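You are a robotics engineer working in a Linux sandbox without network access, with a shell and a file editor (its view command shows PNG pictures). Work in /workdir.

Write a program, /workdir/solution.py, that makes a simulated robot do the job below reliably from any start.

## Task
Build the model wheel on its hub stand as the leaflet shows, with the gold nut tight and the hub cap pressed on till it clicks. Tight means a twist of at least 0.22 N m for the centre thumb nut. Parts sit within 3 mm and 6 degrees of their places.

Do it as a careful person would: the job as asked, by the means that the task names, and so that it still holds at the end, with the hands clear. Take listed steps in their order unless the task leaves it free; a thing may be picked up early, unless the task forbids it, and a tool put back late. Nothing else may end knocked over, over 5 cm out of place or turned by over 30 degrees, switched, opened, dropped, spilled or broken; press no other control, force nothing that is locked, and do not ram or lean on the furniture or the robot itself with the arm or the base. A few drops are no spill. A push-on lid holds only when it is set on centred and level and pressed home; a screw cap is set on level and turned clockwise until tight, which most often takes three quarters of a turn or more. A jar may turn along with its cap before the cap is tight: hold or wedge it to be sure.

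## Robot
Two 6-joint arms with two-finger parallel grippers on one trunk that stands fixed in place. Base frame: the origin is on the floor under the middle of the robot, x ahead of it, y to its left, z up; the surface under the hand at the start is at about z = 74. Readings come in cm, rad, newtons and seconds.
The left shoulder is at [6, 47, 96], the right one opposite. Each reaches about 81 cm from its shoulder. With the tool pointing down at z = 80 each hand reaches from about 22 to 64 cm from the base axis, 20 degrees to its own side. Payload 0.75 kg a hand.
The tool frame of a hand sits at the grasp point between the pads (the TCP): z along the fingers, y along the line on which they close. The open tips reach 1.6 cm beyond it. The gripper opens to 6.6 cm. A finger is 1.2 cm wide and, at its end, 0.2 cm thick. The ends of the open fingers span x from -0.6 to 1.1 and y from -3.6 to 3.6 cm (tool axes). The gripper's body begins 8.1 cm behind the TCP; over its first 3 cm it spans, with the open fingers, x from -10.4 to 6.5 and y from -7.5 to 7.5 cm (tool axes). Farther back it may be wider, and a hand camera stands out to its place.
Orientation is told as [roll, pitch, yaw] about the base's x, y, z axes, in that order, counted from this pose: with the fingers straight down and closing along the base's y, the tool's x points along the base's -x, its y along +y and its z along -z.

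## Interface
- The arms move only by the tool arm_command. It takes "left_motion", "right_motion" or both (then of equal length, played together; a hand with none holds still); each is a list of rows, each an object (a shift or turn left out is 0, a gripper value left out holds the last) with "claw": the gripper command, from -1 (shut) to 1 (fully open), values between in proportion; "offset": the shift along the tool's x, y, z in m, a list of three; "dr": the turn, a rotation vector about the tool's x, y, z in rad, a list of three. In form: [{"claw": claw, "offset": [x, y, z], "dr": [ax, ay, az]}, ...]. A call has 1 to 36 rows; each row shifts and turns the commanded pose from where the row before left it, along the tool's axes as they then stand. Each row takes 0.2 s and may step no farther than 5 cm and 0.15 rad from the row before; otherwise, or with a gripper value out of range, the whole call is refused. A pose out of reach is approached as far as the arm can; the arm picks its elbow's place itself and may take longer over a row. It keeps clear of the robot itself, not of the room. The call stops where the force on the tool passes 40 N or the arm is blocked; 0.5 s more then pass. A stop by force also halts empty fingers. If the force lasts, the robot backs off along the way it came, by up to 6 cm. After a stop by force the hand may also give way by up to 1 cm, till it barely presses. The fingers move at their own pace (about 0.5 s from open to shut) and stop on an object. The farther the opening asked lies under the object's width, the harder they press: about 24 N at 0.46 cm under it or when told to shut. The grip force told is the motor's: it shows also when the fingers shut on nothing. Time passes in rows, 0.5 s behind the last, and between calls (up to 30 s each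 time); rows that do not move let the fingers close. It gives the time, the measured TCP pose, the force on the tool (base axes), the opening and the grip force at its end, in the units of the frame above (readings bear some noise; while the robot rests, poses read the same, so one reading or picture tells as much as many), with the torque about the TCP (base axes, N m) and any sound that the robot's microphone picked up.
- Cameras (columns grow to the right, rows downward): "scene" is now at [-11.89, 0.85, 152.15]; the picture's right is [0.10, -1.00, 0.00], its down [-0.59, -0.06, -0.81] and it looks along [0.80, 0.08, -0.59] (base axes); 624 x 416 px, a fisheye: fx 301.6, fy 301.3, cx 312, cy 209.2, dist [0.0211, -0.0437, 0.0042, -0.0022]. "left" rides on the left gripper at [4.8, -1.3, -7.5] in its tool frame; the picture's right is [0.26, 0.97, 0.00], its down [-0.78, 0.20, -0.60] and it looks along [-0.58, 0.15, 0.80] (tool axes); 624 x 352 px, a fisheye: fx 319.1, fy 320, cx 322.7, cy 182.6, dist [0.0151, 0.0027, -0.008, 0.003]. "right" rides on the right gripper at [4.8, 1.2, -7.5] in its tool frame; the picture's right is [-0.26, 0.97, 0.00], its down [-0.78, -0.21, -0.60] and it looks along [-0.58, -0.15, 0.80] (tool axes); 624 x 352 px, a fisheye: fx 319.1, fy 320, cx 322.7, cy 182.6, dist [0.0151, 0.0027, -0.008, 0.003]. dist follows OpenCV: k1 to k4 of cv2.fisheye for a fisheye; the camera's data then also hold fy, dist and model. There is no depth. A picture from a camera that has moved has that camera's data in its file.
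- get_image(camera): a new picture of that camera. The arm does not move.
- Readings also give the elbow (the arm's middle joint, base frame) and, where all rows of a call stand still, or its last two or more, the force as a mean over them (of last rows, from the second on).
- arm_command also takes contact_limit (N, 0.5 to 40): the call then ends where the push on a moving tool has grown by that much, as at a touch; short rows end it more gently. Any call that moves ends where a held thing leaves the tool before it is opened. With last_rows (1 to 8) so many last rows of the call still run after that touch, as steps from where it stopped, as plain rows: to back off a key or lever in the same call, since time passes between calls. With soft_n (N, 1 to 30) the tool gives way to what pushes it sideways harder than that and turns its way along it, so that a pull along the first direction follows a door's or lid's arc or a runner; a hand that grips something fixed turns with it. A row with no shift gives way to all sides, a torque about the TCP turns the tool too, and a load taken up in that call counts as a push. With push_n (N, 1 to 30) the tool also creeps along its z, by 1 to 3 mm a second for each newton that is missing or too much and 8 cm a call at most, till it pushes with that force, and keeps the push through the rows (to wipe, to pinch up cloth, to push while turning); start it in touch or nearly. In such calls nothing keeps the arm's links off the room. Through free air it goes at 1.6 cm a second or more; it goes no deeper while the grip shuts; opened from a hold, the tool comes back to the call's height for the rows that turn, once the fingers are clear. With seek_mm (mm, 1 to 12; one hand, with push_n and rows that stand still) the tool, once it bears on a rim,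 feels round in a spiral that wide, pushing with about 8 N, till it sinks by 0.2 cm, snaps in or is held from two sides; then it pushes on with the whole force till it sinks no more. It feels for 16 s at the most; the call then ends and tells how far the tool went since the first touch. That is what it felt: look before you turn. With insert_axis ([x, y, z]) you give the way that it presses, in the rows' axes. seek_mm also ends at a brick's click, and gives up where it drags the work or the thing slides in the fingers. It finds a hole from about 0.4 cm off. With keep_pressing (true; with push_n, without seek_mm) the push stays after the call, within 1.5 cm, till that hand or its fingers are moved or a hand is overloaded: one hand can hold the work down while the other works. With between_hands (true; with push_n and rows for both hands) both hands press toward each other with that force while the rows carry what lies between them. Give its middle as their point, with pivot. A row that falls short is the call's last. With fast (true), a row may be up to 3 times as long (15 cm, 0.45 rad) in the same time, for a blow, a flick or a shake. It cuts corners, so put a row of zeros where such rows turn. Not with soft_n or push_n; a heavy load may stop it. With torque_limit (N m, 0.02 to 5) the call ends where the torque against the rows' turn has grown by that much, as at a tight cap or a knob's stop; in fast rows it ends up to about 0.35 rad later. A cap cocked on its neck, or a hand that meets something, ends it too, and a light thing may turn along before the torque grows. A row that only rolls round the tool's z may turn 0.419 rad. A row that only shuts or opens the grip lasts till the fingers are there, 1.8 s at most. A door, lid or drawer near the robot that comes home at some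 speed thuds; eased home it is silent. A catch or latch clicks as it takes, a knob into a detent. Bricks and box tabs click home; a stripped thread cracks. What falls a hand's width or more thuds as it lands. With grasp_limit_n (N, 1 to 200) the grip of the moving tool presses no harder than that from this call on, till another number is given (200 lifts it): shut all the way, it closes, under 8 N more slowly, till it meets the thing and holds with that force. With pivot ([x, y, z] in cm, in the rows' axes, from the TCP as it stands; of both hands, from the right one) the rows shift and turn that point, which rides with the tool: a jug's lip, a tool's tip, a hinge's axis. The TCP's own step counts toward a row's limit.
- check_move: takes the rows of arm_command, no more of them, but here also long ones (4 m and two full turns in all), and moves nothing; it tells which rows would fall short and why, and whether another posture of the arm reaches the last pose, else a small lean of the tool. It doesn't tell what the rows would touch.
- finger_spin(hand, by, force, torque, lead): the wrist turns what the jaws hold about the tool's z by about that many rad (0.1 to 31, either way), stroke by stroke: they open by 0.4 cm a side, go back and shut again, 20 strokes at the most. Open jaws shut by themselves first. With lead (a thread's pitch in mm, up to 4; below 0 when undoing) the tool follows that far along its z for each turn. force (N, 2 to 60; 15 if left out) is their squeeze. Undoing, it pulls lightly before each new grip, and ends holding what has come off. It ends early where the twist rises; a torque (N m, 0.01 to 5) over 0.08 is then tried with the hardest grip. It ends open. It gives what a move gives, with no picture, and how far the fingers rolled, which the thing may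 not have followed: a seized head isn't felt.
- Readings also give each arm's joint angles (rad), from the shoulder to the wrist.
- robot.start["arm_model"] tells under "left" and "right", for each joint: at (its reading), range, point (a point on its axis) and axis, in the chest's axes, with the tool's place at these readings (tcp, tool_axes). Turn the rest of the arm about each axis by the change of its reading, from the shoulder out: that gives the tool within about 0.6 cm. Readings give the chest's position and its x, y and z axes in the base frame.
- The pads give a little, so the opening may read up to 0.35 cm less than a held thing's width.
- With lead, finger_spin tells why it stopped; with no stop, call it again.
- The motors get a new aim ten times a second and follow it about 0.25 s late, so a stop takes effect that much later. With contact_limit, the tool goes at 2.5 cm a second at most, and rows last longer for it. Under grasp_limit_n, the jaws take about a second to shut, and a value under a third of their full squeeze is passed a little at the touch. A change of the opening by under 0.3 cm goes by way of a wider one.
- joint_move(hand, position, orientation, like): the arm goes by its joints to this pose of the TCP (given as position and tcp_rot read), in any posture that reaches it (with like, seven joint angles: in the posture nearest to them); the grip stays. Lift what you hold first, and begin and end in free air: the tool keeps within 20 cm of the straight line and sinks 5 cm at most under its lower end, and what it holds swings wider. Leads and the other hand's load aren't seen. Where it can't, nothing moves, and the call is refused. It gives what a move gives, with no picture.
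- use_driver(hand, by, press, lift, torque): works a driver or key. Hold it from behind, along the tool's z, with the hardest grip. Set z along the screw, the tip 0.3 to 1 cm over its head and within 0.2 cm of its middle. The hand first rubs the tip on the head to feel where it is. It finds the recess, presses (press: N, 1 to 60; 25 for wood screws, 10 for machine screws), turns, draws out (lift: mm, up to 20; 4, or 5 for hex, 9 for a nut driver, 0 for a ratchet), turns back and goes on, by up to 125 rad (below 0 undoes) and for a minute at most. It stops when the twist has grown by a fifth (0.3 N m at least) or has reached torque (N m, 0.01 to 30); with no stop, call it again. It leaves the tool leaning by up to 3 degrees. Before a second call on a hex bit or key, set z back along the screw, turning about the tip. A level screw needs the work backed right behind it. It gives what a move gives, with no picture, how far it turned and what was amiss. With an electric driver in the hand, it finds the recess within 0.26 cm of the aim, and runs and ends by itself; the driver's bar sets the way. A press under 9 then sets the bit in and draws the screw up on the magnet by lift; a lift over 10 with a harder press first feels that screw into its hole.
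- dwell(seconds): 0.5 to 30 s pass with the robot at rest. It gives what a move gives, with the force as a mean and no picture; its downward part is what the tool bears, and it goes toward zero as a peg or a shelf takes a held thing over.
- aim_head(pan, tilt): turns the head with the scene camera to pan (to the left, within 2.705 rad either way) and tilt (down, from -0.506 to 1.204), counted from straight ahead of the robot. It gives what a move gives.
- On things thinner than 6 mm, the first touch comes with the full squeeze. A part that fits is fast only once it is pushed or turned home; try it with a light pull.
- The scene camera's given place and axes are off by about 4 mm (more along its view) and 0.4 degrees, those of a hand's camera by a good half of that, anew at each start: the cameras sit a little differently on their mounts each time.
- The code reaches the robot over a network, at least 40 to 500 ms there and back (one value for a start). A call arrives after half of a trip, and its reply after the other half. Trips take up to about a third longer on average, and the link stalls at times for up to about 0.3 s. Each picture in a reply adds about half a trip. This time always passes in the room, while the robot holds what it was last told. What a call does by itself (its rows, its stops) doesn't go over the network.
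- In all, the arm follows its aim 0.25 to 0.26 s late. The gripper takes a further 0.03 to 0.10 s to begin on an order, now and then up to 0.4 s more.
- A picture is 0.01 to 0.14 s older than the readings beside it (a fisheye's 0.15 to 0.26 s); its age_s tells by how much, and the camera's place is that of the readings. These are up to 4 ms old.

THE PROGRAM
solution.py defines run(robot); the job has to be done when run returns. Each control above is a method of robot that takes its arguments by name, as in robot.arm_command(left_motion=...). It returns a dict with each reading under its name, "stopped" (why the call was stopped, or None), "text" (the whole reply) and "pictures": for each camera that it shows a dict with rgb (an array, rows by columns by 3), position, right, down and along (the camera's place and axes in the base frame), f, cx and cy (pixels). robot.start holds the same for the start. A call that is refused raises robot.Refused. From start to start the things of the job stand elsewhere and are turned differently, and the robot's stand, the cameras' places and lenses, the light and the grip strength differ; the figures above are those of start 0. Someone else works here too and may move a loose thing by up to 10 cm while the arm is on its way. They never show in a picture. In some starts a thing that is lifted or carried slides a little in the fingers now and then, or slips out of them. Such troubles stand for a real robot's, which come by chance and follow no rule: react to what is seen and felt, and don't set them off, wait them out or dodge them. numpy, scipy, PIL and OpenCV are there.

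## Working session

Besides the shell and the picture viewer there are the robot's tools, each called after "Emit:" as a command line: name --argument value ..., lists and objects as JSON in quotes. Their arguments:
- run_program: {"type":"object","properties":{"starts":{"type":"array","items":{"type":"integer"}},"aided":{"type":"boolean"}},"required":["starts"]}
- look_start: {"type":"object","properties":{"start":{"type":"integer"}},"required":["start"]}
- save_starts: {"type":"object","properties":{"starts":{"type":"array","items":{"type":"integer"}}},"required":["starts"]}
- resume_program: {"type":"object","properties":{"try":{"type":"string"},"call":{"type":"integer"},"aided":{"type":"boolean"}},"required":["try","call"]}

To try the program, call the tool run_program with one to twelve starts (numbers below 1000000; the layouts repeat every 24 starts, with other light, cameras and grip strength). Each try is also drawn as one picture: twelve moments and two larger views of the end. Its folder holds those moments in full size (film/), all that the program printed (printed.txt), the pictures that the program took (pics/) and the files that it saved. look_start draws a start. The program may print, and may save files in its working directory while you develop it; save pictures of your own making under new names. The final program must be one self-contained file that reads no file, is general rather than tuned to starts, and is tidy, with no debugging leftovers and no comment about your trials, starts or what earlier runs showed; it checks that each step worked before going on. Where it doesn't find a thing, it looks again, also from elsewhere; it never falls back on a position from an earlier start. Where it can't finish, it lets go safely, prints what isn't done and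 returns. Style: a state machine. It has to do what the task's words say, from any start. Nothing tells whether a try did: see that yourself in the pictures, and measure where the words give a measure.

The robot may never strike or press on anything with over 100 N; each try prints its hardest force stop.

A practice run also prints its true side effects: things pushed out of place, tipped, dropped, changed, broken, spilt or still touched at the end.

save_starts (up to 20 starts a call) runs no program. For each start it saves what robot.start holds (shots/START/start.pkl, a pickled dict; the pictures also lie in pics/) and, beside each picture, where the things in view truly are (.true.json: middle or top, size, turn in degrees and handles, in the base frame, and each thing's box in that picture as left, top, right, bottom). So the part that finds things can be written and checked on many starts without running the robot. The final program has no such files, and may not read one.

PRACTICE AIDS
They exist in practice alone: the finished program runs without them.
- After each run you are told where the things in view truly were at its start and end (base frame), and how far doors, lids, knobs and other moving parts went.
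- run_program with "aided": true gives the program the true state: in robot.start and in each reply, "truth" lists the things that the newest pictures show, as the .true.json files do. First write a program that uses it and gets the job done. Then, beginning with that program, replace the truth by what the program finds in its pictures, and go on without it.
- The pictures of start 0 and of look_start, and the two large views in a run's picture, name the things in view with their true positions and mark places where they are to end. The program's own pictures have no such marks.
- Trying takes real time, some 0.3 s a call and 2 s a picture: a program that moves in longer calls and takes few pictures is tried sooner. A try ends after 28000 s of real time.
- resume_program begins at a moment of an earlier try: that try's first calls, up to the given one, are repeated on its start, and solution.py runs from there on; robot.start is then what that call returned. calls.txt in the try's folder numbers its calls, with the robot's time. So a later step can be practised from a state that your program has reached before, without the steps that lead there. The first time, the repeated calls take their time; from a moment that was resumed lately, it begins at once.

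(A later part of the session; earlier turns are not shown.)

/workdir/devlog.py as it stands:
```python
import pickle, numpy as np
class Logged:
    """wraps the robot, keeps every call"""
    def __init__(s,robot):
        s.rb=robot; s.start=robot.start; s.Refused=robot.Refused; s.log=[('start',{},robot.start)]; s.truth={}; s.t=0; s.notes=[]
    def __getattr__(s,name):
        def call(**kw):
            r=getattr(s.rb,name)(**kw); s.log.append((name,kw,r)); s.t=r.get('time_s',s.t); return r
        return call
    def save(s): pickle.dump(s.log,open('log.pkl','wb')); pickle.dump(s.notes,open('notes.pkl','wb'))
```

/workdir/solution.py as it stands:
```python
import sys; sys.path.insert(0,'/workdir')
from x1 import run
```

```bash
cd /workdir && ls && wc -l src/*.py x1.py && cat build.sh && cat src/a_base.py
```

```text
__pycache__
build.sh
d1.py
devlog.py
dv.py
fingercam.pkl
fit1.pkl
fit2.pkl
fr.pkl
geo.py
lib.py
mask.pkl
mont.py
pics
runs
shots
solution.py
src
start0
t1.py
t10.py
t11.py
t12.py
t13.py
t2.py
t3.py
t4.py
t5.py
t6.py
t7.py
t8.py
t9.py
u1.py
u2.py
u3.py
u4.py
u5.py
v
vis.py
wheel.py
x1.py
  352 src/a_base.py
  182 src/b_vision.py
  252 src/c_world.py
  219 src/d_plan.py
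  132 src/e_arm.py
  140 x1.py
 1277 total
#!/bin/bash
# joins src/*.py into wheel.py (dev) ; "build.sh final" also makes it solution.py
cd /workdir; first=1; for f in src/[a-z]_*.py; do [ $first = 1 ] || printf '\n\n'; first=0; cat $f; done > wheel.py
if [ "$1" = final ]; then cp wheel.py solution.py; fi
"""Build the model wheel on its hub stand.

The program keeps a model of the table (parts, arms and cameras, with their uncertainty), corrects it by
matching the parts' edges in every picture, and works through the leaflet as a state machine.
Lengths are in cm, angles in rad, poses are 4 x 4 matrices and twists are (turn, shift).
"""
from collections import namedtuple

import cv2
import numpy as np
from scipy.ndimage import gaussian_filter1d, maximum_filter1d
from scipy.spatial import ConvexHull
from scipy.spatial.transform import Rotation

PI = np.pi
UP = np.array([0.0, 0.0, 1.0])
HANDS = ("left", "right")
TABLE_Z, MAT_Z = 74.0, 75.2
MAT_HALF = np.array([15.5, 41.0])


# ---------------------------------------------------------------------------------------------- poses

def norm(v):
    return np.linalg.norm(v, axis=-1)


def unit(v):
    return v / np.maximum(norm(v), 1e-12)[..., None]


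def wrap(angle, period=2 * PI):
    return (angle + period / 2) % period - period / 2


def pose(rotation=np.eye(3), position=(0, 0, 0)):
    T = np.eye(4)
    T[:3, :3], T[:3, 3] = rotation, position
    return T


def shift(x=0.0, y=0.0, z=0.0):
    return pose(position=(x, y, z))


def spin(axis, angle):
    """Turns about one of the coordinate axes; the angle may be an array."""
    T = np.zeros(np.shape(angle) + (4, 4)) + np.eye(4)
    i, j = (axis + 1) % 3, (axis + 2) % 3
    T[..., i, i] = T[..., j, j] = np.cos(angle)
    T[..., j, i], T[..., i, j] = np.sin(angle), -np.sin(angle)
    return T


def rx(angle):
    return spin(0, angle)


def ry(angle):
    return spin(1, angle)


def rz(angle):
    return spin(2, angle)


def inverse(T):
    return np.linalg.inv(T)


def apply(T, points):
    return np.asarray(points) @ np.swapaxes(T[..., :3, :3], -1, -2) + (T[:3, 3] if T.ndim == 2 else T[:, None, :3, 3])


def twisted(twist):
    return pose(cv2.Rodrigues(np.array(twist[:3], float))[0], twist[3:])


def twist_of(T):
    return np.r_[Rotation.from_matrix(T[:3, :3]).as_rotvec(), T[:3, 3]]


def blend(A, B, share):
    return A @ twisted(share * twist_of(inverse(A) @ B))


def adjoint(T):
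    A = np.zeros((6, 6))
    A[:3, :3] = A[3:, 3:] = T[:3, :3]
    A[3:, :3] = np.cross(T[:3, 3], T[:3, :3], axisb=0, axisc=0)
    return A


def aligning(a, b):
    """The smallest turn that takes direction a to direction b."""
    axis = np.cross(a, b)
    return twisted(np.r_[unit(axis) * np.arctan2(norm(axis), np.dot(a, b)), 0, 0, 0])


def turned_about(point, turn, T):
    return shift(*point) @ turn @ shift(*-np.asarray(point)) @ T


def angle_between(a, b):
    return np.arccos(np.clip(np.sum(unit(a) * unit(b), -1), -1, 1))


def sigmas(turn, move):
    return np.r_[np.broadcast_to(turn, 3), np.broadcast_to(move, 3)]


# ----------------------------------------------------------------------------------------- kinematics

UPPER_ARM, FOREARM, HAND_LENGTH, KINK = 30.59, 30.0, 19.97, 0.1962
SHOULDER = {"left": np.array([6.0, 47.0, 96.0]), "right": np.array([6.0, -47.0, 96.0])}
FINGERS_DOWN = ry(PI)


def chain(hand, q):
    """The frames of the six joints and, last, of the tool."""
    frames = [shift(*SHOULDER[hand]) @ rz(q[..., 0])]
    for step in (ry(q[..., 1]), shift(z=UPPER_ARM) @ ry(q[..., 2]), shift(z=FOREARM) @ rz(q[..., 3]),
                 ry(q[..., 4]), rz(q[..., 5]), shift(z=HAND_LENGTH)):
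        frames.append(frames[-1] @ step)
    return frames


def forward(hand, q):
    return chain(hand, q)[-1]


def joints_for(hand, T):
    """Joint angles for tool poses; the elbow's bend is 0 where a pose is out of reach."""
    wrist = T[..., :3, 3] - HAND_LENGTH * T[..., :3, 2] - SHOULDER[hand]
    waist = np.arctan2(wrist[..., 1], wrist[..., 0])
    bend = np.arccos(np.clip((norm(wrist) ** 2 - UPPER_ARM ** 2 - FOREARM ** 2) / (2 * UPPER_ARM * FOREARM), -1, 1))
    lift = (np.arctan2(norm(wrist[..., :2]), wrist[..., 2])
            - np.arctan2(FOREARM * np.sin(bend), UPPER_ARM + FOREARM * np.cos(bend)))
    M = ry(-lift - bend) @ rz(-waist) @ T
    return np.stack([waist, lift, bend, np.arctan2(M[..., 1, 2], M[..., 0, 2]),
                     np.arccos(np.clip(M[..., 2, 2], -1, 1)), np.arctan2(M[..., 2, 1], -M[..., 2, 0])], -1)


def strain(q):
    """How awkward postures are; infinite near the joints' ends and near singular postures."""
    room = np.stack([q[..., 2] - 0.36, 2.6 - q[..., 2], q[..., 4] - 0.3, 2.1 - q[..., 4], 4 * (1.4 - q[..., 1]),
                     2.85 - abs(q[..., 5]), 1.7 - abs(q[..., 3]), 1.5 - abs(q[..., 0])], -1)
    cost = (np.maximum(0.3 - room, 0) ** 2).sum(-1) * 12 + 0.03 * q[..., 5] ** 2 + 0.1 * q[..., 3] ** 2
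    return np.where(room.min(-1) < 0, np.inf, cost)


def bearing(hand, point):
    return np.arctan2(point[1] - SHOULDER[hand][1], point[0] - SHOULDER[hand][0])


# --------------------------------------------------------------------------------------------- shapes

GREY, RED, BLUE, GOLD, GREEN, ANY = range(6)


def polygon(radius, corners, start=0.0):
    angles = start + np.arange(corners) * 2 * PI / corners
    return radius * np.c_[np.cos(angles), np.sin(angles)]


def rectangle(x0, x1, y0, y1):
    return np.array([[x0, y0], [x1, y0], [x1, y1], [x0, y1]], float)


def at_height(outline, z):
    return np.c_[outline, np.full(len(outline), z)]


class Shape:
    """A rigid thing: edges to look for, triangles that hide what is behind, and solids to keep clear of."""

    def __init__(self, tone, step):
        self.tone, self.step = tone, step
        self.triangles, self.edges, self.rings, self.hulls = [], [], [], []

    def loft(self, rings, closed=False, skip=()):
        """Adds a skin over rings that run anticlockwise and go up the outside; skip lists rings with no edge."""
        V = np.array(rings, float)
        A, B = (V, np.roll(V, -1, 0)) if closed else (V[:-1], V[1:])
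        A1, B1 = np.roll(A, -1, 1), np.roll(B, -1, 1)
        N = unit(np.cross(B1 - A, B - A1))
        self.triangles += [np.stack(corners, 2).reshape(-1, 3, 3) for corners in ((A, A1, B1), (A, B1, B))]
        below, above = np.roll(N, 1, 0), N
        if not closed:
            ends = []
            for ring in (V[0, ::-1], V[-1]):
                middle, following = ring.mean(0), np.roll(ring, -1, 0)
                self.triangles.append(np.stack([ring, following, np.broadcast_to(middle, ring.shape)], 1))
                ends.append(np.broadcast_to(unit(np.cross(ring - middle, following - middle).sum(0)), V[:1].shape))
            below, above = np.concatenate([ends[0], N]), np.concatenate([N, ends[1]])
        keep = [i for i in range(len(V)) if i not in skip]
        self.add_edges(V[keep], np.roll(V, -1, 1)[keep], below[keep], above[keep])
        self.add_edges(A, B, np.roll(N, 1, 1), N)
        return self

    def add_edges(self, *columns):
        start, end, side_a, side_b = [np.reshape(c, (-1, 3)) for c in columns]
        counts = np.maximum(1, np.round(norm(end - start) / self.step)).astype(int)
        i = np.repeat(np.arange(len(counts)), counts)
        share = (np.arange(len(i)) - (np.cumsum(counts) - counts)[i] + 0.5) / counts[i]
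        self.edges.append(np.stack([start[i] + (end - start)[i] * share[:, None], unit(end - start)[i],
                                    side_a[i], side_b[i]], 1))

    def lathe(self, profile, corners, closed=False, skip=(), solids=None):
        radii, heights = np.array(profile, float).T
        self.rings += solids or [(radii.min() if closed else -radii.max(), radii.max(), heights.min(), heights.max())]
        circle = polygon(np.cos(PI / corners) ** -0.5, corners)
        return self.loft([at_height(circle * r, z) for r, z in profile], closed, skip)

    def block(self, *layers, frame=np.eye(4), skip=()):
        """Adds a convex block from layers of (outline, height)."""
        rings = [apply(frame, at_height(*layer)) for layer in layers]
        self.hulls.append(np.unique(ConvexHull(np.concatenate(rings)).equations.round(4), axis=0))
        return self.loft(rings, skip=skip)

    def done(self):
        self.triangles = np.concatenate(self.triangles)
        self.points, self.along, self.side_a, self.side_b = np.concatenate(self.edges).transpose(1, 0, 2)
        self.crease = np.sum(self.side_a * self.side_b, 1) < 0.7
        corners = np.unique(self.triangles.reshape(-1, 3).round(3), axis=0)
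        self.corners = corners[ConvexHull(corners).vertices]
        self.middle = (corners.min(0) + corners.max(0)) / 2
        self.radius = norm(corners - self.middle).max()
        self.probes = self.points[np.unique(np.round(self.points / max(0.5, self.radius / 7)), axis=0, return_index=True)[1]]
        return self

    def hides(self, eye, points):
        """Which of the points this shape hides from the eye (all in its own frame)."""
        distance = norm(points - eye)
        rays = (points - eye) / distance[:, None]
        hidden = np.zeros(len(points), bool)
        near = np.nonzero(norm(np.cross(rays, self.middle - eye)) < self.radius)[0]
        if len(near):
            a, b, c = (self.triangles - eye).transpose(1, 0, 2)
            normal = np.cross(b - a, c - a)
            front = np.sum(normal * a, 1) < 0
            a, b, c, normal, rays = [v.astype(np.float32) for v in (a[front], b[front], c[front], normal[front], rays[near])]
            hit = (rays @ np.cross(a, b).T < 0) & (rays @ np.cross(b, c).T < 0) & (rays @ np.cross(c, a).T < 0)
            ray, face = np.nonzero(hit)
            depth = np.sum(normal[face] * a[face], 1) / np.minimum(np.sum(normal[face] * rays[ray], 1), -1e-9)
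            hidden[near[ray[depth < distance[near[ray]] - 0.15]]] = True
        return hidden

    def distance(self, points):
        """About how far points in its own frame lie outside this shape."""
        gaps = [(points @ hull[:, :3].T + hull[:, 3]).max(-1) for hull in self.hulls]
        r, z = norm(points[..., :2]), points[..., 2]
        for r0, r1, z0, z1 in self.rings:
            across, height = np.maximum(r0 - r, r - r1), np.maximum(z0 - z, z - z1)
            gaps.append(np.hypot(np.maximum(across, 0), np.maximum(height, 0)) + np.minimum(np.maximum(across, height), 0))
        return np.min(gaps, 0)


FIFTH = 2 * PI / 5
TAB_ANGLE, TAB_RADIUS = -0.3 * PI, 5.5
AXLE_TOP = 8.4


def make_shapes():
    mat = Shape(GREEN, 0.8)
    outline = rectangle(-MAT_HALF[0], MAT_HALF[0], -MAT_HALF[1], MAT_HALF[1])
    mat.block((outline, 0), (outline, MAT_Z - TABLE_Z), skip=[0])

    stand = Shape(GREY, 0.2)
    stand.lathe([(7.5, 0), (7.5, 1.12)], 56).lathe([(2.23, 1.12), (2.23, 2.13)], 28, skip=[0])
    stand.lathe([(1.22, 2.13), (1.22, 3.6)], 20, skip=[1]).lathe([(0.55, 5.05), (0.55, AXLE_TOP - 0.03)], 16, skip=[0])
    stand.block(*[(polygon(r, 5, PI), z) for r, z in ((1.2, 3.6), (1.2, 4.78), (1.0, 5.05))], skip=[0])
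    tab = rectangle(TAB_RADIUS - 0.25, TAB_RADIUS + 0.25, -0.78, 0.78)
    stand.block((tab, 1.12), (tab, 2.17), frame=rz(TAB_ANGLE))

    disc = Shape(GREY, 0.25)
    disc.lathe([(1.28, 0), (4.6, 0), (4.6, 0.54), (2.38, 0.54), (2.38, 1.57), (1.28, 1.57)], 40, closed=True,
               solids=[(1.28, 4.6, 0, 0.6), (1.28, 2.4, 0, 1.6)])

    caliper = Shape(RED, 0.12)
    body, jaw = rectangle(-0.15, 1.25, -1.39, 1.39), rectangle(-1.22, -0.15, -1.18, 1.18)
    caliper.block((body, 0), (body, 2.25)).block((jaw, 1.67), (jaw, 2.29))

    rim = Shape(GREY, 0.25)
    rim.lathe([(6.65, 0), (7.6, 0), (7.6, 0.33), (6.94, 0.33), (6.94, 3.6), (6.65, 3.6)], 56, closed=True,
              solids=[(6.65, 7.6, 0, 0.35), (6.65, 6.95, 0, 3.6)])
    rim.lathe([(2.22, 2.1), (2.22, 3.43)], 28, skip=[0], solids=[(1.0, 2.22, 2.1, 3.45)])
    spoke = rectangle(2.15, 6.65, -0.48, 0.48)
    for k in range(5):
        rim.block((spoke, 2.3), (spoke, 3.27), frame=rz(k * FIFTH), skip=[0])
    keyhole = at_height(polygon(1.22, 5, PI), 3.44)
    rim.add_edges(keyhole, np.roll(keyhole, 1, 0), [UP] * 5, [unit(UP * 0.6 - unit(p - 3.44 * UP)) for p in keyhole])

    tyre = Shape(GREY, 0.3)
    tyre.lathe([(7.15, 0), (8.7, 0), (9.2, 0.55), (9.2, 2.85), (8.7, 3.4), (7.15, 3.4)], 56, closed=True)

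    def washer(tone, hole, radius, height):
        return Shape(tone, 0.12).lathe([(hole, 0), (radius, 0), (radius, height), (hole, height)], 24, closed=True)

    insert = Shape(BLUE, 0.15)
    arc = np.linspace(-0.56, 0.56, 9)
    plate = np.r_[np.c_[6.46 * np.cos(arc) - 5.06, 6.46 * np.sin(arc)], [[-1.45, 2.09], [-1.45, -2.09]]]
    insert.block((plate, 0), (plate, 0.82))
    insert.block((rectangle(-1.11, 1.11, -0.3, 0.3), 0.82), (rectangle(-0.56, 0.97, -0.3, 0.3), 2.02))

    cap = Shape(BLUE, 0.12)
    cap.lathe([(0.02, 1.1), (0.6, 1.1), (0.6, 0), (1.25, 0), (1.25, 1.18), (0.75, 1.48), (0.02, 1.57)], 24, closed=True,
              solids=[(0.6, 1.25, 0, 1.3), (-1, 1, 1.1, 1.6)])

    shapes = dict(mat=mat, stand=stand, disc=disc, caliper=caliper, rim=rim, tyre=tyre, insert=insert, cap=cap,
                  spacer=washer(GREY, 0.64, 1.82, 0.86), nut=washer(GOLD, 0.59, 1.74, 1.27))
    return {kind: shape.done() for kind, shape in shapes.items()}


SHAPES = make_shapes()
LEAFLET = Shape(ANY, 5.0).block((rectangle(0, 15, -24, 24), 0), (rectangle(4, 15, -24, 24), 27)).done()

# Cuts through the finger on the +y side, from its root to its tip; y counts from the gripping face.
FINGER = np.array([at_height(np.array(outline), z) for outline, z in (
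    ([(-3.3, 0.9), (1.8, 0.9), (1.8, 3.1), (-3.3, 3.1)], -8.1),
    ([(-2.7, 0.6), (2.8, 0.6), (2.8, 2.75), (-2.7, 2.75)], -6.1),
    ([(-2.4, 0.55), (3.05, 0.55), (3.05, 2.65), (-2.4, 2.65)], -5.0),
    ([(-2.0, 0.52), (1.95, 0.5), (2.03, 2.53), (-2.0, 2.53)], -4.0),
    ([(-0.07, 0.0), (0.9, 0.0), (0.9, 0.24), (-0.07, 0.24)], 1.5))])
FINGERTIP = np.array([0.42, 0.0, 1.5])
PALM = (((-2.8, 2.8), (-7.5, 7.5), (-11.5, -8.1)), ((-10.4, -5.0), (-2.3, 2.3), (-13.5, -8.1)),
        ((4.0, 5.6), (-2.4, 2.4), (-9.0, -6.9)), ((5.6, 6.6), (-2.4, 2.4), (-9.5, -8.0)),
        ((-3.0, 3.0), (-3.0, 3.0), (-23.0, -11.5)))


def finger_cuts(opening, cuts=FINGER):
    """Both fingers' cuts at this opening, each running anticlockwise."""
    near = cuts + [0, opening / 2, 0]
    return near, (near * [1, -1, 1])[:, ::-1]


def finger_ends(opening):
    """The fingers' free ends, whose outlines tell how the camera sits on the hand."""
    shape = Shape(ANY, 0.15)
    for cuts in finger_cuts(opening, np.array([0.72 * FINGER[3] + 0.28 * FINGER[4], FINGER[4]])):
        shape.loft(cuts, skip=[0])
    shape.done().crease[:] = False
    return shape


def hand_points(opening):
    """Points on the skin of the hand, closest together at the fingertips."""
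    shares = np.array([0, 0.06, 0.13, 0.22, 0.32, 0.43, 0.55, 0.7, 0.85])[:, None, None]
    cuts = np.concatenate([FINGER[:4], FINGER[4] + shares * (FINGER[3] - FINGER[4])])
    cuts = np.concatenate([cuts, (cuts + np.roll(cuts, 1, 1))[:, 1::2] / 2], 1)
    boxes = [np.stack(np.meshgrid(*[np.linspace(a, b, int((b - a) / 3) + 2) for a, b in box]), -1) for box in PALM]
    return np.concatenate([p.reshape(-1, 3) for p in (*finger_cuts(opening, cuts), *boxes)])
```

```bash
cd /workdir && cat src/b_vision.py src/c_world.py
```

```text
# --------------------------------------------------------------------------------------------- vision

def soft(x):
    return np.clip(0.5 + x, 0, 1)


class View:
    """One fisheye picture and the pose that its camera is believed to have had."""

    def __init__(self, camera, picture, white):
        self.camera, self.white = camera, white
        self.image = cv2.GaussianBlur(np.asarray(picture["rgb"], np.float32), (0, 0), 0.7)
        self.size = np.array(self.image.shape[1::-1])
        left, _, right = np.linalg.svd(np.array([picture["right"], picture["down"], picture["along"]]).T)
        self.told = self.pose = pose(left @ right, picture["position"])
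        self.focal = np.array([picture["f"], picture["fy"]])
        self.centre = np.array([picture["cx"], picture["cy"]])
        self.lens = np.r_[np.array(picture["dist"])[::-1], 1.0]
        self.covered = np.zeros(self.image.shape[:2], np.uint8)

    @property
    def eye(self):
        return self.pose[:3, 3]

    def pixels(self, points):
        local = (np.asarray(points) - self.eye) @ self.pose[:3, :3]
        off_axis = np.maximum(norm(local[..., :2]), 1e-9)
        angle = np.arctan2(off_axis, local[..., 2])
        bent = angle * np.polyval(self.lens, np.minimum(angle, 1.35) ** 2)
        return local[..., :2] * (bent / off_axis)[..., None] * self.focal + self.centre

    def rays(self, pixels):
        flat = (np.asarray(pixels, float) - self.centre) / self.focal
        angle = bent = np.maximum(norm(flat), 1e-9)
        for _ in range(6):
            angle = bent / np.polyval(self.lens, np.minimum(angle, 1.35) ** 2)
        local = np.concatenate([flat * (np.sin(angle) / bent)[..., None], np.cos(angle)[..., None]], -1)
        return local @ self.pose[:3, :3].T

    def cover_fingers(self, tool, opening):
        shares = np.linspace(0, 1, 5)[:, None, None]
        for cuts in finger_cuts(opening):
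            slices = np.concatenate([a + shares * (b - a) for a, b in zip(cuts, cuts[1:])])
            for pair in zip(slices, slices[1:]):
                corners = self.pixels(apply(tool, np.concatenate(pair))).round().astype(np.int32)
                cv2.fillConvexPoly(self.covered, cv2.convexHull(corners), 1)
        self.covered = cv2.dilate(self.covered, np.ones((7, 7), np.uint8))

    def shows(self, pixels):
        inside = np.all((pixels > 3) & (pixels < self.size - 4), -1)
        column, row = np.moveaxis(np.clip(pixels, 0, self.size - 1).round().astype(int), -1, 0)
        return inside & (self.covered[row, column] == 0)

    def colours(self, pixels):
        column, row = pixels.reshape(len(pixels), -1, 2).astype(np.float32).transpose(2, 0, 1)
        colours = cv2.remap(self.image, column, row, cv2.INTER_LINEAR, borderMode=cv2.BORDER_REPLICATE)
        return colours.reshape(pixels.shape[:-1] + (3,))

    def likeness(self, colours, tone):
        """From 0 to 1, how well colours fit a tone; hues count from that of the mat."""
        logs = np.log((colours + 6) / (self.white + 6))
        red, blue = logs[..., 0] - logs[..., 1], logs[..., 2] - logs[..., 1]
        if tone == RED:
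            return soft((red + 0.8 * blue - 0.5) / 0.3)
        if tone == BLUE:
            return soft((blue - red - 0.35) / 0.3)
        if tone == GOLD:
            return soft((-blue - 0.55) / 0.2) * soft((0.3 - red - 0.8 * blue) / 0.2)
        if tone == GREEN:
            return soft((0.075 - np.hypot(red, 0.6 * blue)) / 0.05)
        if tone == GREY:
            return soft((red - 0.05) / 0.05) * soft((0.26 - red + blue) / 0.14) * soft((0.12 + red - blue) / 0.1)
        return np.ones(red.shape)


class Marks:
    """The points at which a posed shape should show edges in a view, and the edges found near them."""

    def __init__(self, view, shape, T, occluders=(), spacing=3, masked=True):
        self.view, self.shape = view, shape
        eye = apply(inverse(T), view.eye)
        front_a, front_b = [np.sum((eye - shape.points) * side, 1) > 0 for side in (shape.side_a, shape.side_b)]
        outline = front_a != front_b
        i = np.nonzero(outline | (shape.crease & front_a))[0]
        pixels = view.pixels(apply(T, shape.points[i]))
        keep = np.unique((pixels // spacing) @ [1, 4096], return_index=True)[1]
        i, pixels = i[keep], pixels[keep]
        self.total = max(len(i), 1)
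        keep = view.shows(pixels) if masked else np.all((pixels > 3) & (pixels < view.size - 4), -1)
        for other, where in ((shape, T), *occluders):
            back = inverse(where)
            keep[keep] = ~other.hides(apply(back, view.eye), apply(back @ T, shape.points[i[keep]]))
        self.index, self.outline = i[keep], outline[i[keep]]
        self.place(T)

    def __len__(self):
        return len(self.index)

    def place(self, T):
        points = self.shape.points[self.index]
        self.pixels = self.view.pixels(apply(T, points))
        slopes = np.stack([self.view.pixels(apply(T, points + step)) - self.pixels for step in 1e-3 * np.eye(3)], 2) / 1e-3
        along = unit(np.einsum("nij,nj->ni", slopes, self.shape.along[self.index]))
        normal = np.c_[-along[:, 1], along[:, 0]]
        gain = np.einsum("ni,nij->nj", normal, slopes)
        sign = np.where(np.sum(gain * (self.shape.side_a + self.shape.side_b)[self.index], 1) < 0, -1, 1)[:, None]
        self.normal, gain = normal * sign, gain * sign
        self.gain = np.c_[np.cross(points, gain), gain]
        return self

    def scan(self, reach):
        """Measures the edge strength across each mark, favouring outlines that have the thing's tone inside."""
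        steps = np.arange(-reach - 3, reach + 3.01, 0.5)
        across = self.pixels[:, None] + self.normal[:, None] * steps[:, None]
        along = (self.normal[:, ::-1] * [1.5, -1.5])[:, None]
        colours = sum(self.view.colours(across + k * along) for k in (-1, 0, 1)) / 3
        change = (colours[:, 2:] - colours[:, :-2])[:, 3:-3]
        level = gaussian_filter1d(colours, 5, axis=1, mode="nearest")[:, 4:-4] + 6
        brightness = np.sum(change * unit(level), 2) ** 2
        strength = np.sqrt(brightness + 25 * np.maximum(np.sum(change ** 2, 2) - brightness, 0)) / (norm(level) + 60)
        likeness = self.view.likeness(colours, self.shape.tone)
        self.steps, self.strength = steps[4:-4], strength
        self.inside, self.outside = likeness[:, :-8], likeness[:, 8:]
        peaks = (strength >= maximum_filter1d(strength, 3, axis=1)) & (strength > 0.022)
        peaks[:, [0, -1]] = False
        self.peaks = peaks * np.minimum(strength / 0.09, 1) * (0.25 + 0.75 * self.inside)
        return self

    def match(self, expected, width):
        """Offsets of the likeliest edges near the expected offsets, and how much to trust each."""
        scores = self.peaks * np.exp(-0.5 * ((self.steps - expected[:, None]) / width) ** 2)
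        rows, best = np.arange(len(self)), np.clip(scores.argmax(1), 1, len(self.steps) - 2)
        a, b, c = [self.strength[rows, best + k] for k in (-1, 0, 1)]
        offsets = self.steps[best] + 0.5 * np.clip(0.5 * (a - c) / np.minimum(a - 2 * b + c, -1e-9), -1, 1)
        return offsets, self.peaks[rows, best] / (1 + ((offsets - expected) / (0.6 * width)) ** 4)

    def evidence(self, twist, width):
        """Normal equations for a twist from the marks' pose; outlines may all be a little wide or narrow."""
        offsets, weights = self.match(self.gain @ twist, width)
        rows = np.c_[self.gain, self.outline]
        H, b = rows.T @ (rows * weights[:, None]) / 0.6, rows.T @ (weights * offsets) / 0.6
        share = H[:6, 6] / (H[6, 6] + 0.4 ** -2)
        return H[:6, :6] - np.outer(share, H[6, :6]), b[:6] - share * b[6]

    def support(self, twist=np.zeros(6)):
        """For each mark, from 0 to 1, how well the picture bears it out."""
        return self.match(self.gain @ twist, 1.6)[1]

    def agreement(self, twist=np.zeros(6)):
        weights = np.where(self.outline, 1.0, 0.4)
        return weights @ self.support(twist) / max(weights.sum(), 1e-9)


def hunt(marks, gains, rounds=(3.0, 2.2, 1.6, 1.2)):
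    """Searches widely for the unit-variance unknowns that put most marks on edges; gains are in pixels."""
    random = np.random.RandomState(0)
    pick = np.linspace(0, len(gains) - 1, min(len(gains), 260)).astype(int)
    peaks, gains, steps = np.concatenate([m.peaks for m in marks])[pick], gains[pick].astype(np.float32), marks[0].steps
    count = gains.shape[1]
    trials = np.r_[np.zeros((1, count)), 1.1 * random.randn(1500, count)]
    for blur in rounds:
        field = np.minimum(gaussian_filter1d(peaks, 2 * blur, axis=1) * 5 * blur, 1)
        field = np.pad(field - 0.7 * field.mean(1, keepdims=True), ((0, 0), (1, 1))).astype(np.float32)
        columns = np.clip(((gains @ trials.T.astype(np.float32) - steps[0]) * 2 + 1.5).astype(np.int32), 0, len(steps) + 1)
        scores = np.take_along_axis(field, columns, 1).sum(0) - 0.7 * np.sum(trials ** 2, 1)
        best = trials[np.argsort(-scores)[:30]]
        spread = np.linalg.cholesky(np.linalg.inv(gains.T @ gains / len(gains) * count / blur ** 2 + 2 * np.eye(count)))
        trials = np.r_[best, best[random.randint(30, size=700)] + random.randn(700, count) @ spread.T]
    return best[0]


def rough_fit(marks, covariance):
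    """Twists (six numbers for each of the marks' shapes) that bring the marks near their edges."""
    values, vectors = np.linalg.eigh(covariance)
    root = vectors * np.sqrt(np.maximum(values, 0))
    gains = np.concatenate([m.gain @ root[6 * k:6 * k + 6] for k, m in enumerate(marks)])
    blur = np.percentile(norm(gains), 80)
    if blur < 1.0:
        return np.zeros(len(root))
    modes = np.linalg.svd(gains, full_matrices=False)[2][:6].T
    reach = int(min(3 * blur + 3, 45))
    return root @ modes @ hunt([m.scan(reach) for m in marks], gains @ modes)
# ---------------------------------------------------------------------------------------- world model

ARM_ERRORS = dict(joints=[0.01, 0.008, 0.01, 0.035, 0.025, 0.03], sag=[1e-4, 0.006, 0.01, 0.02, 0.02, 1e-4],
                  base=sigmas(0.004, 0.2), play=sigmas(0.003, 0.05), mount=sigmas(0.003, [0.22, 0.2, 0.25]))


class Body:
    """A thing whose pose is kept relative to its parent: the room (None), a hand or the stand."""

    def __init__(self, kind, local, block):
        self.kind, self.shape, self.local, self.block = kind, SHAPES[kind], local, block
        self.parent = None
        self.sure = False
        self.seen = 0.0
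        self.shown = 0.0


class World:
    """A Kalman filter over the things' poses and the errors of the arms and cameras."""

    def __init__(self, start):
        self.blocks, self.errors, self.covariance = {}, np.zeros(0), np.zeros((0, 0))
        self.bodies, self.joints, self.openings, self.mounts, self.pictured = {}, {}, {}, {}, {}
        self.whites = dict.fromkeys(HANDS + ("scene",))
        self.leaflet = None
        self.new_block("scene", sigmas(0.008, [0.35, 0.35, 0.5]))
        self.read(start)
        for hand in HANDS:
            for name, sigma in ARM_ERRORS.items():
                self.new_block((hand, name), sigma)
            camera = View(hand, start["pictures"][hand], None).told
            self.mounts[hand] = inverse(forward(hand, self.joints[hand])) @ camera

    def new_block(self, key, sigma):
        if key not in self.blocks:
            self.blocks[key] = slice(len(self.errors), len(self.errors) + 6)
            self.errors, self.covariance = np.pad(self.errors, (0, 6)), np.pad(self.covariance, (0, 6))
        block = self.blocks[key]
        self.covariance[block] = self.covariance[:, block] = self.errors[block] = 0
        self.covariance[block, block] = np.diag(np.square(sigma))
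        return block

    def read(self, reply):
        for hand in HANDS:
            turn = Rotation.from_euler("xyz", reply[hand + "_tcp_rot"]).as_matrix()
            self.joints[hand] = joints_for(hand, pose(turn, reply[hand + "_position"]) @ FINGERS_DOWN)
            self.openings[hand] = reply[hand + "_width"]

    def put(self, name, kind, T, sigma, parent=None):
        """Starts afresh on a thing at the pose T, given relative to its parent."""
        body = self.bodies[name] = Body(kind, T, self.new_block(name, sigma))
        body.parent = parent
        return body

    def loosen(self, name, sigma):
        block = self.blocks[name]
        self.covariance[block, block] += np.diag(np.square(sigma))

    def tool_frame(self, hand, q=None):
        """The tool's true pose at these readings, and its twist for each error of the filter."""
        q = self.joints[hand] if q is None else q
        error = {name: self.errors[self.blocks[hand, name]] for name in ARM_ERRORS}
        frames = chain(hand, q)
        axes = np.array([T[:3, k] for T, k in zip(frames, (2, 1, 1, 2, 1, 2))])
        origins = np.array([T[:3, 3] for T in frames])
        weights = ((2, 0.9, origins[2]), (4, 0.5, origins[4]), (6, 0.8, (origins[4] + origins[6]) / 2))
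        load = sum(mass * np.cross(at - origins[:6], axes)[:, 2] * (np.arange(6) < carried) for carried, mass, at in weights) / 50
        shoulder = shift(*SHOULDER[hand])
        T = (shoulder @ twisted(error["base"]) @ inverse(shoulder)
             @ forward(hand, q + error["joints"] + error["sag"] * load) @ twisted(error["play"]))
        screws = np.c_[axes, np.cross(origins[:6], axes)].T
        J = np.zeros((6, len(self.errors)))
        for name, columns in dict(joints=screws, sag=screws * load, base=adjoint(shoulder), play=adjoint(T)).items():
            J[:, self.blocks[hand, name]] = columns
        return T, J

    def tool(self, hand, q=None):
        return self.tool_frame(hand, q)[0]

    def postures(self, hand, tools):
        """About the joint readings at which the tool truly has each of these poses."""
        shoulder = shift(*SHOULDER[hand])
        base = shoulder @ twisted(self.errors[self.blocks[hand, "base"]]) @ inverse(shoulder)
        return joints_for(hand, inverse(base) @ tools) - self.errors[self.blocks[hand, "joints"]]

    def readings_for(self, hand, T):
        """The joint readings at which the tool truly has the pose T."""
        aim = q = self.postures(hand, T)
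        for _ in range(3):
            q = q + wrap(aim - self.postures(hand, self.tool(hand, q)))
        return q

    def frame(self, name):
        if name is None:
            return np.eye(4), np.zeros((6, len(self.errors)))
        if name in HANDS:
            return self.tool_frame(name)
        body = self.bodies[name]
        T, J = self.frame(body.parent)
        T = T @ body.local
        J[:, body.block] += adjoint(T)
        return T, J

    def pose(self, name):
        return self.frame(name)[0]

    def middle(self, name):
        return apply(self.pose(name), self.bodies[name].shape.middle)

    def mount(self, hand):
        return self.mounts[hand] @ twisted(self.errors[self.blocks[hand, "mount"]])

    def camera_frame(self, view):
        if view.camera in HANDS:
            T, J = self.tool_frame(view.camera)
            T, block = T @ self.mount(view.camera), self.blocks[view.camera, "mount"]
        else:
            block = self.blocks["scene"]
            T, J = view.told @ twisted(self.errors[block]), self.frame(None)[1]
        J[:, block] += adjoint(T)
        return T, J

    def attach(self, name, parent):
        """Lets a thing ride with another parent from now on."""
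        body = self.bodies[name]
        (T, J), (parent_T, parent_J) = self.frame(name), self.frame(parent)
        change = np.eye(len(self.errors))
        change[body.block] = adjoint(inverse(T)) @ (J - parent_J)
        self.covariance = change @ self.covariance @ change.T
        body.local, body.parent = inverse(parent_T) @ T, parent

    def correct(self, A, H, b, noise):
        """Takes in normal equations H, b on the quantities A x, which bear noise of their own."""
        spread = self.covariance @ A.T
        gain = spread @ np.linalg.inv(np.eye(len(A)) + H @ (A @ spread + np.diag(noise)))
        self.errors = self.errors + gain @ b
        self.covariance = self.covariance - gain @ H @ spread.T
        self.covariance = (self.covariance + self.covariance.T) / 2
        for body in self.bodies.values():
            body.local = body.local @ twisted(self.errors[body.block])
            self.errors[body.block] = 0

    def pin(self, name, target, sigma, parent=None):
        """Tells the filter that a thing has the pose target relative to parent, to within sigma."""
        (T, J), (parent_T, parent_J) = self.frame(name), self.frame(parent)
        H = np.diag(np.asarray(sigma, float) ** -2)
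        self.correct(adjoint(inverse(T)) @ (J - parent_J), H, H @ twist_of(inverse(T) @ parent_T @ target), np.zeros(6))

    def view(self, camera, picture):
        """Wraps a new picture. A hand's play is drawn anew as far as the hand has moved since its last one."""
        view = View(camera, picture, self.whites[camera])
        if camera in HANDS:
            told = view.told @ inverse(self.mounts[camera])
            self.joints[camera] = joints_for(camera, told)
            moved = twist_of(inverse(self.pictured.get(camera, told)) @ told)
            kept, block = 0.85 * np.exp(-norm(moved[:3]) / 0.5 - norm(moved[3:]) / 10), self.blocks[camera, "play"]
            self.errors[block] *= kept
            self.covariance[block] *= kept
            self.covariance[:, block] *= kept
            self.loosen((camera, "play"), np.sqrt(1 - kept ** 2) * ARM_ERRORS["play"])
            self.pictured[camera] = told
        view.pose = self.camera_frame(view)[0]
        if camera in HANDS:
            view.cover_fingers(self.tool(camera), self.openings[camera])
        if "mat" in self.bodies:
            self.balance(view)
        return view

    def balance(self, view):
        """Takes the mat's colour in this view as the standard for hues."""
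        grid = np.stack(np.meshgrid(*[np.arange(2 - half, half - 1, 1.0) for half in MAT_HALF], [1.2]), -1).reshape(-1, 3)
        points = apply(self.pose("mat"), grid)
        points = points[view.shows(view.pixels(points))]
        for shape, T in self.solids(without=["mat"]):
            points = points[~shape.hides(apply(inverse(T), view.eye), apply(inverse(T), points))]
        if len(points) > 60:
            colours = view.colours(view.pixels(points))
            greenness = colours[:, 1] / (colours[:, 0] + colours[:, 2] + 1)
            self.whites[view.camera] = np.median(colours[greenness >= np.percentile(greenness, 20)], 0)
        view.white = self.whites["scene"] if self.whites[view.camera] is None else self.whites[view.camera]

    def solids(self, without=()):
        return [(body.shape, self.pose(name)) for name, body in self.bodies.items() if name not in without]

    def track(self, view, without=()):
        """Corrects the model by a view, and notes for each thing how much of it is shown and how well it is seen."""
        camera_J = self.camera_frame(view)[1]
        things = {}
        for name, body in self.bodies.items():
            body.seen = body.shown = 0.0
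            if name not in without:
                things[name] = (body.shape, *self.frame(name))
        hand = view.camera
        if hand in HANDS and self.openings[hand] > 4 and all(b.parent != hand for b in self.bodies.values()):
            things["fingers"] = (finger_ends(self.openings[hand]), *self.tool_frame(hand))
        names = list(things)
        span = {name: slice(6 * k, 6 * k + 6) for k, name in enumerate(names)}
        A = np.concatenate([adjoint(inverse(T)) @ (J - camera_J) for _, T, J in things.values()])
        noise = np.concatenate([sigmas(0.02 / shape.radius, 0.012) ** 2 for shape, _, _ in things.values()])
        prior = A @ self.covariance @ A.T + np.diag(noise)
        H, b, twists, posterior = np.zeros_like(prior), np.zeros(len(A)), np.zeros(len(A)), prior

        def posed(name):
            return things[name][1] @ twisted(twists[span[name]])

        def marks_of(name):
            others = [(things[n][0], posed(n)) for n in names if n not in (name, "fingers", "mat") and name != "fingers"]
            return Marks(view, things[name][0], posed(name), others, 5 if name == "mat" else 3, name != "fingers")

        def settle(marks, widths):
            nonlocal twists, posterior
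            origin = twists.copy()
            for width in widths:
                for name, m in marks.items():
                    s = span[name]
                    H[s, s], b[s] = m.evidence(twists[s] - origin[s], width)
                    b[s] += H[s, s] @ origin[s]
                    if width == widths[-1] and m.agreement(twists[s] - origin[s]) < 0.4:
                        H[s, s], b[s] = 0, 0
                posterior = prior @ np.linalg.inv(np.eye(len(A)) + H @ prior)
                twists = posterior @ b
            return {name: m.agreement((twists - origin)[span[name]]) for name, m in marks.items()}

        anchors = [n for n in names if n != "fingers" and self.bodies[n].sure and self.bodies[n].parent not in HANDS]
        others = sorted(set(names) - set(anchors), key=lambda n: (n != "fingers", -things[n][0].radius, n))
        found = []
        for group in [[n for n in others if n == "fingers"], anchors] + [[n] for n in others if n != "fingers"]:
            marks = {name: m for name in group for m in [marks_of(name)] if len(m) >= 10}
            if marks:
                rows = np.concatenate([np.arange(len(A))[span[name]] for name in marks])
                twists[rows] += rough_fit(list(marks.values()), posterior[np.ix_(rows, rows)])
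                settle({name: m.place(posed(name)).scan(5) for name, m in marks.items()}, (2.5, 2.0, 1.5, 1.4))
                found += marks
        marks = {name: marks_of(name) for name in found}
        for name in found:
            if len(marks[name]) < 10:
                del marks[name]
                H[span[name], span[name]], b[span[name]] = 0, 0
        agreements = settle({name: m.scan(3) for name, m in marks.items()}, (1.5, 1.2, 1.1))
        self.correct(A, H, b, noise)
        view.pose = self.camera_frame(view)[0]
        for name in set(marks) - {"fingers"}:
            body = self.bodies[name]
            body.seen, body.shown = agreements[name], len(marks[name]) / marks[name].total
            body.sure = body.sure or (hand in HANDS and body.seen > 0.6 and len(marks[name]) > 25)

    def over_mat(self, points):
        """How far points lie inside the mat's outline."""
        return np.min(MAT_HALF - abs(apply(inverse(self.pose("mat")), points)[..., :2]), -1)

    def ground(self, points):
        return np.where(self.over_mat(points) > 0, MAT_Z, TABLE_Z)
```

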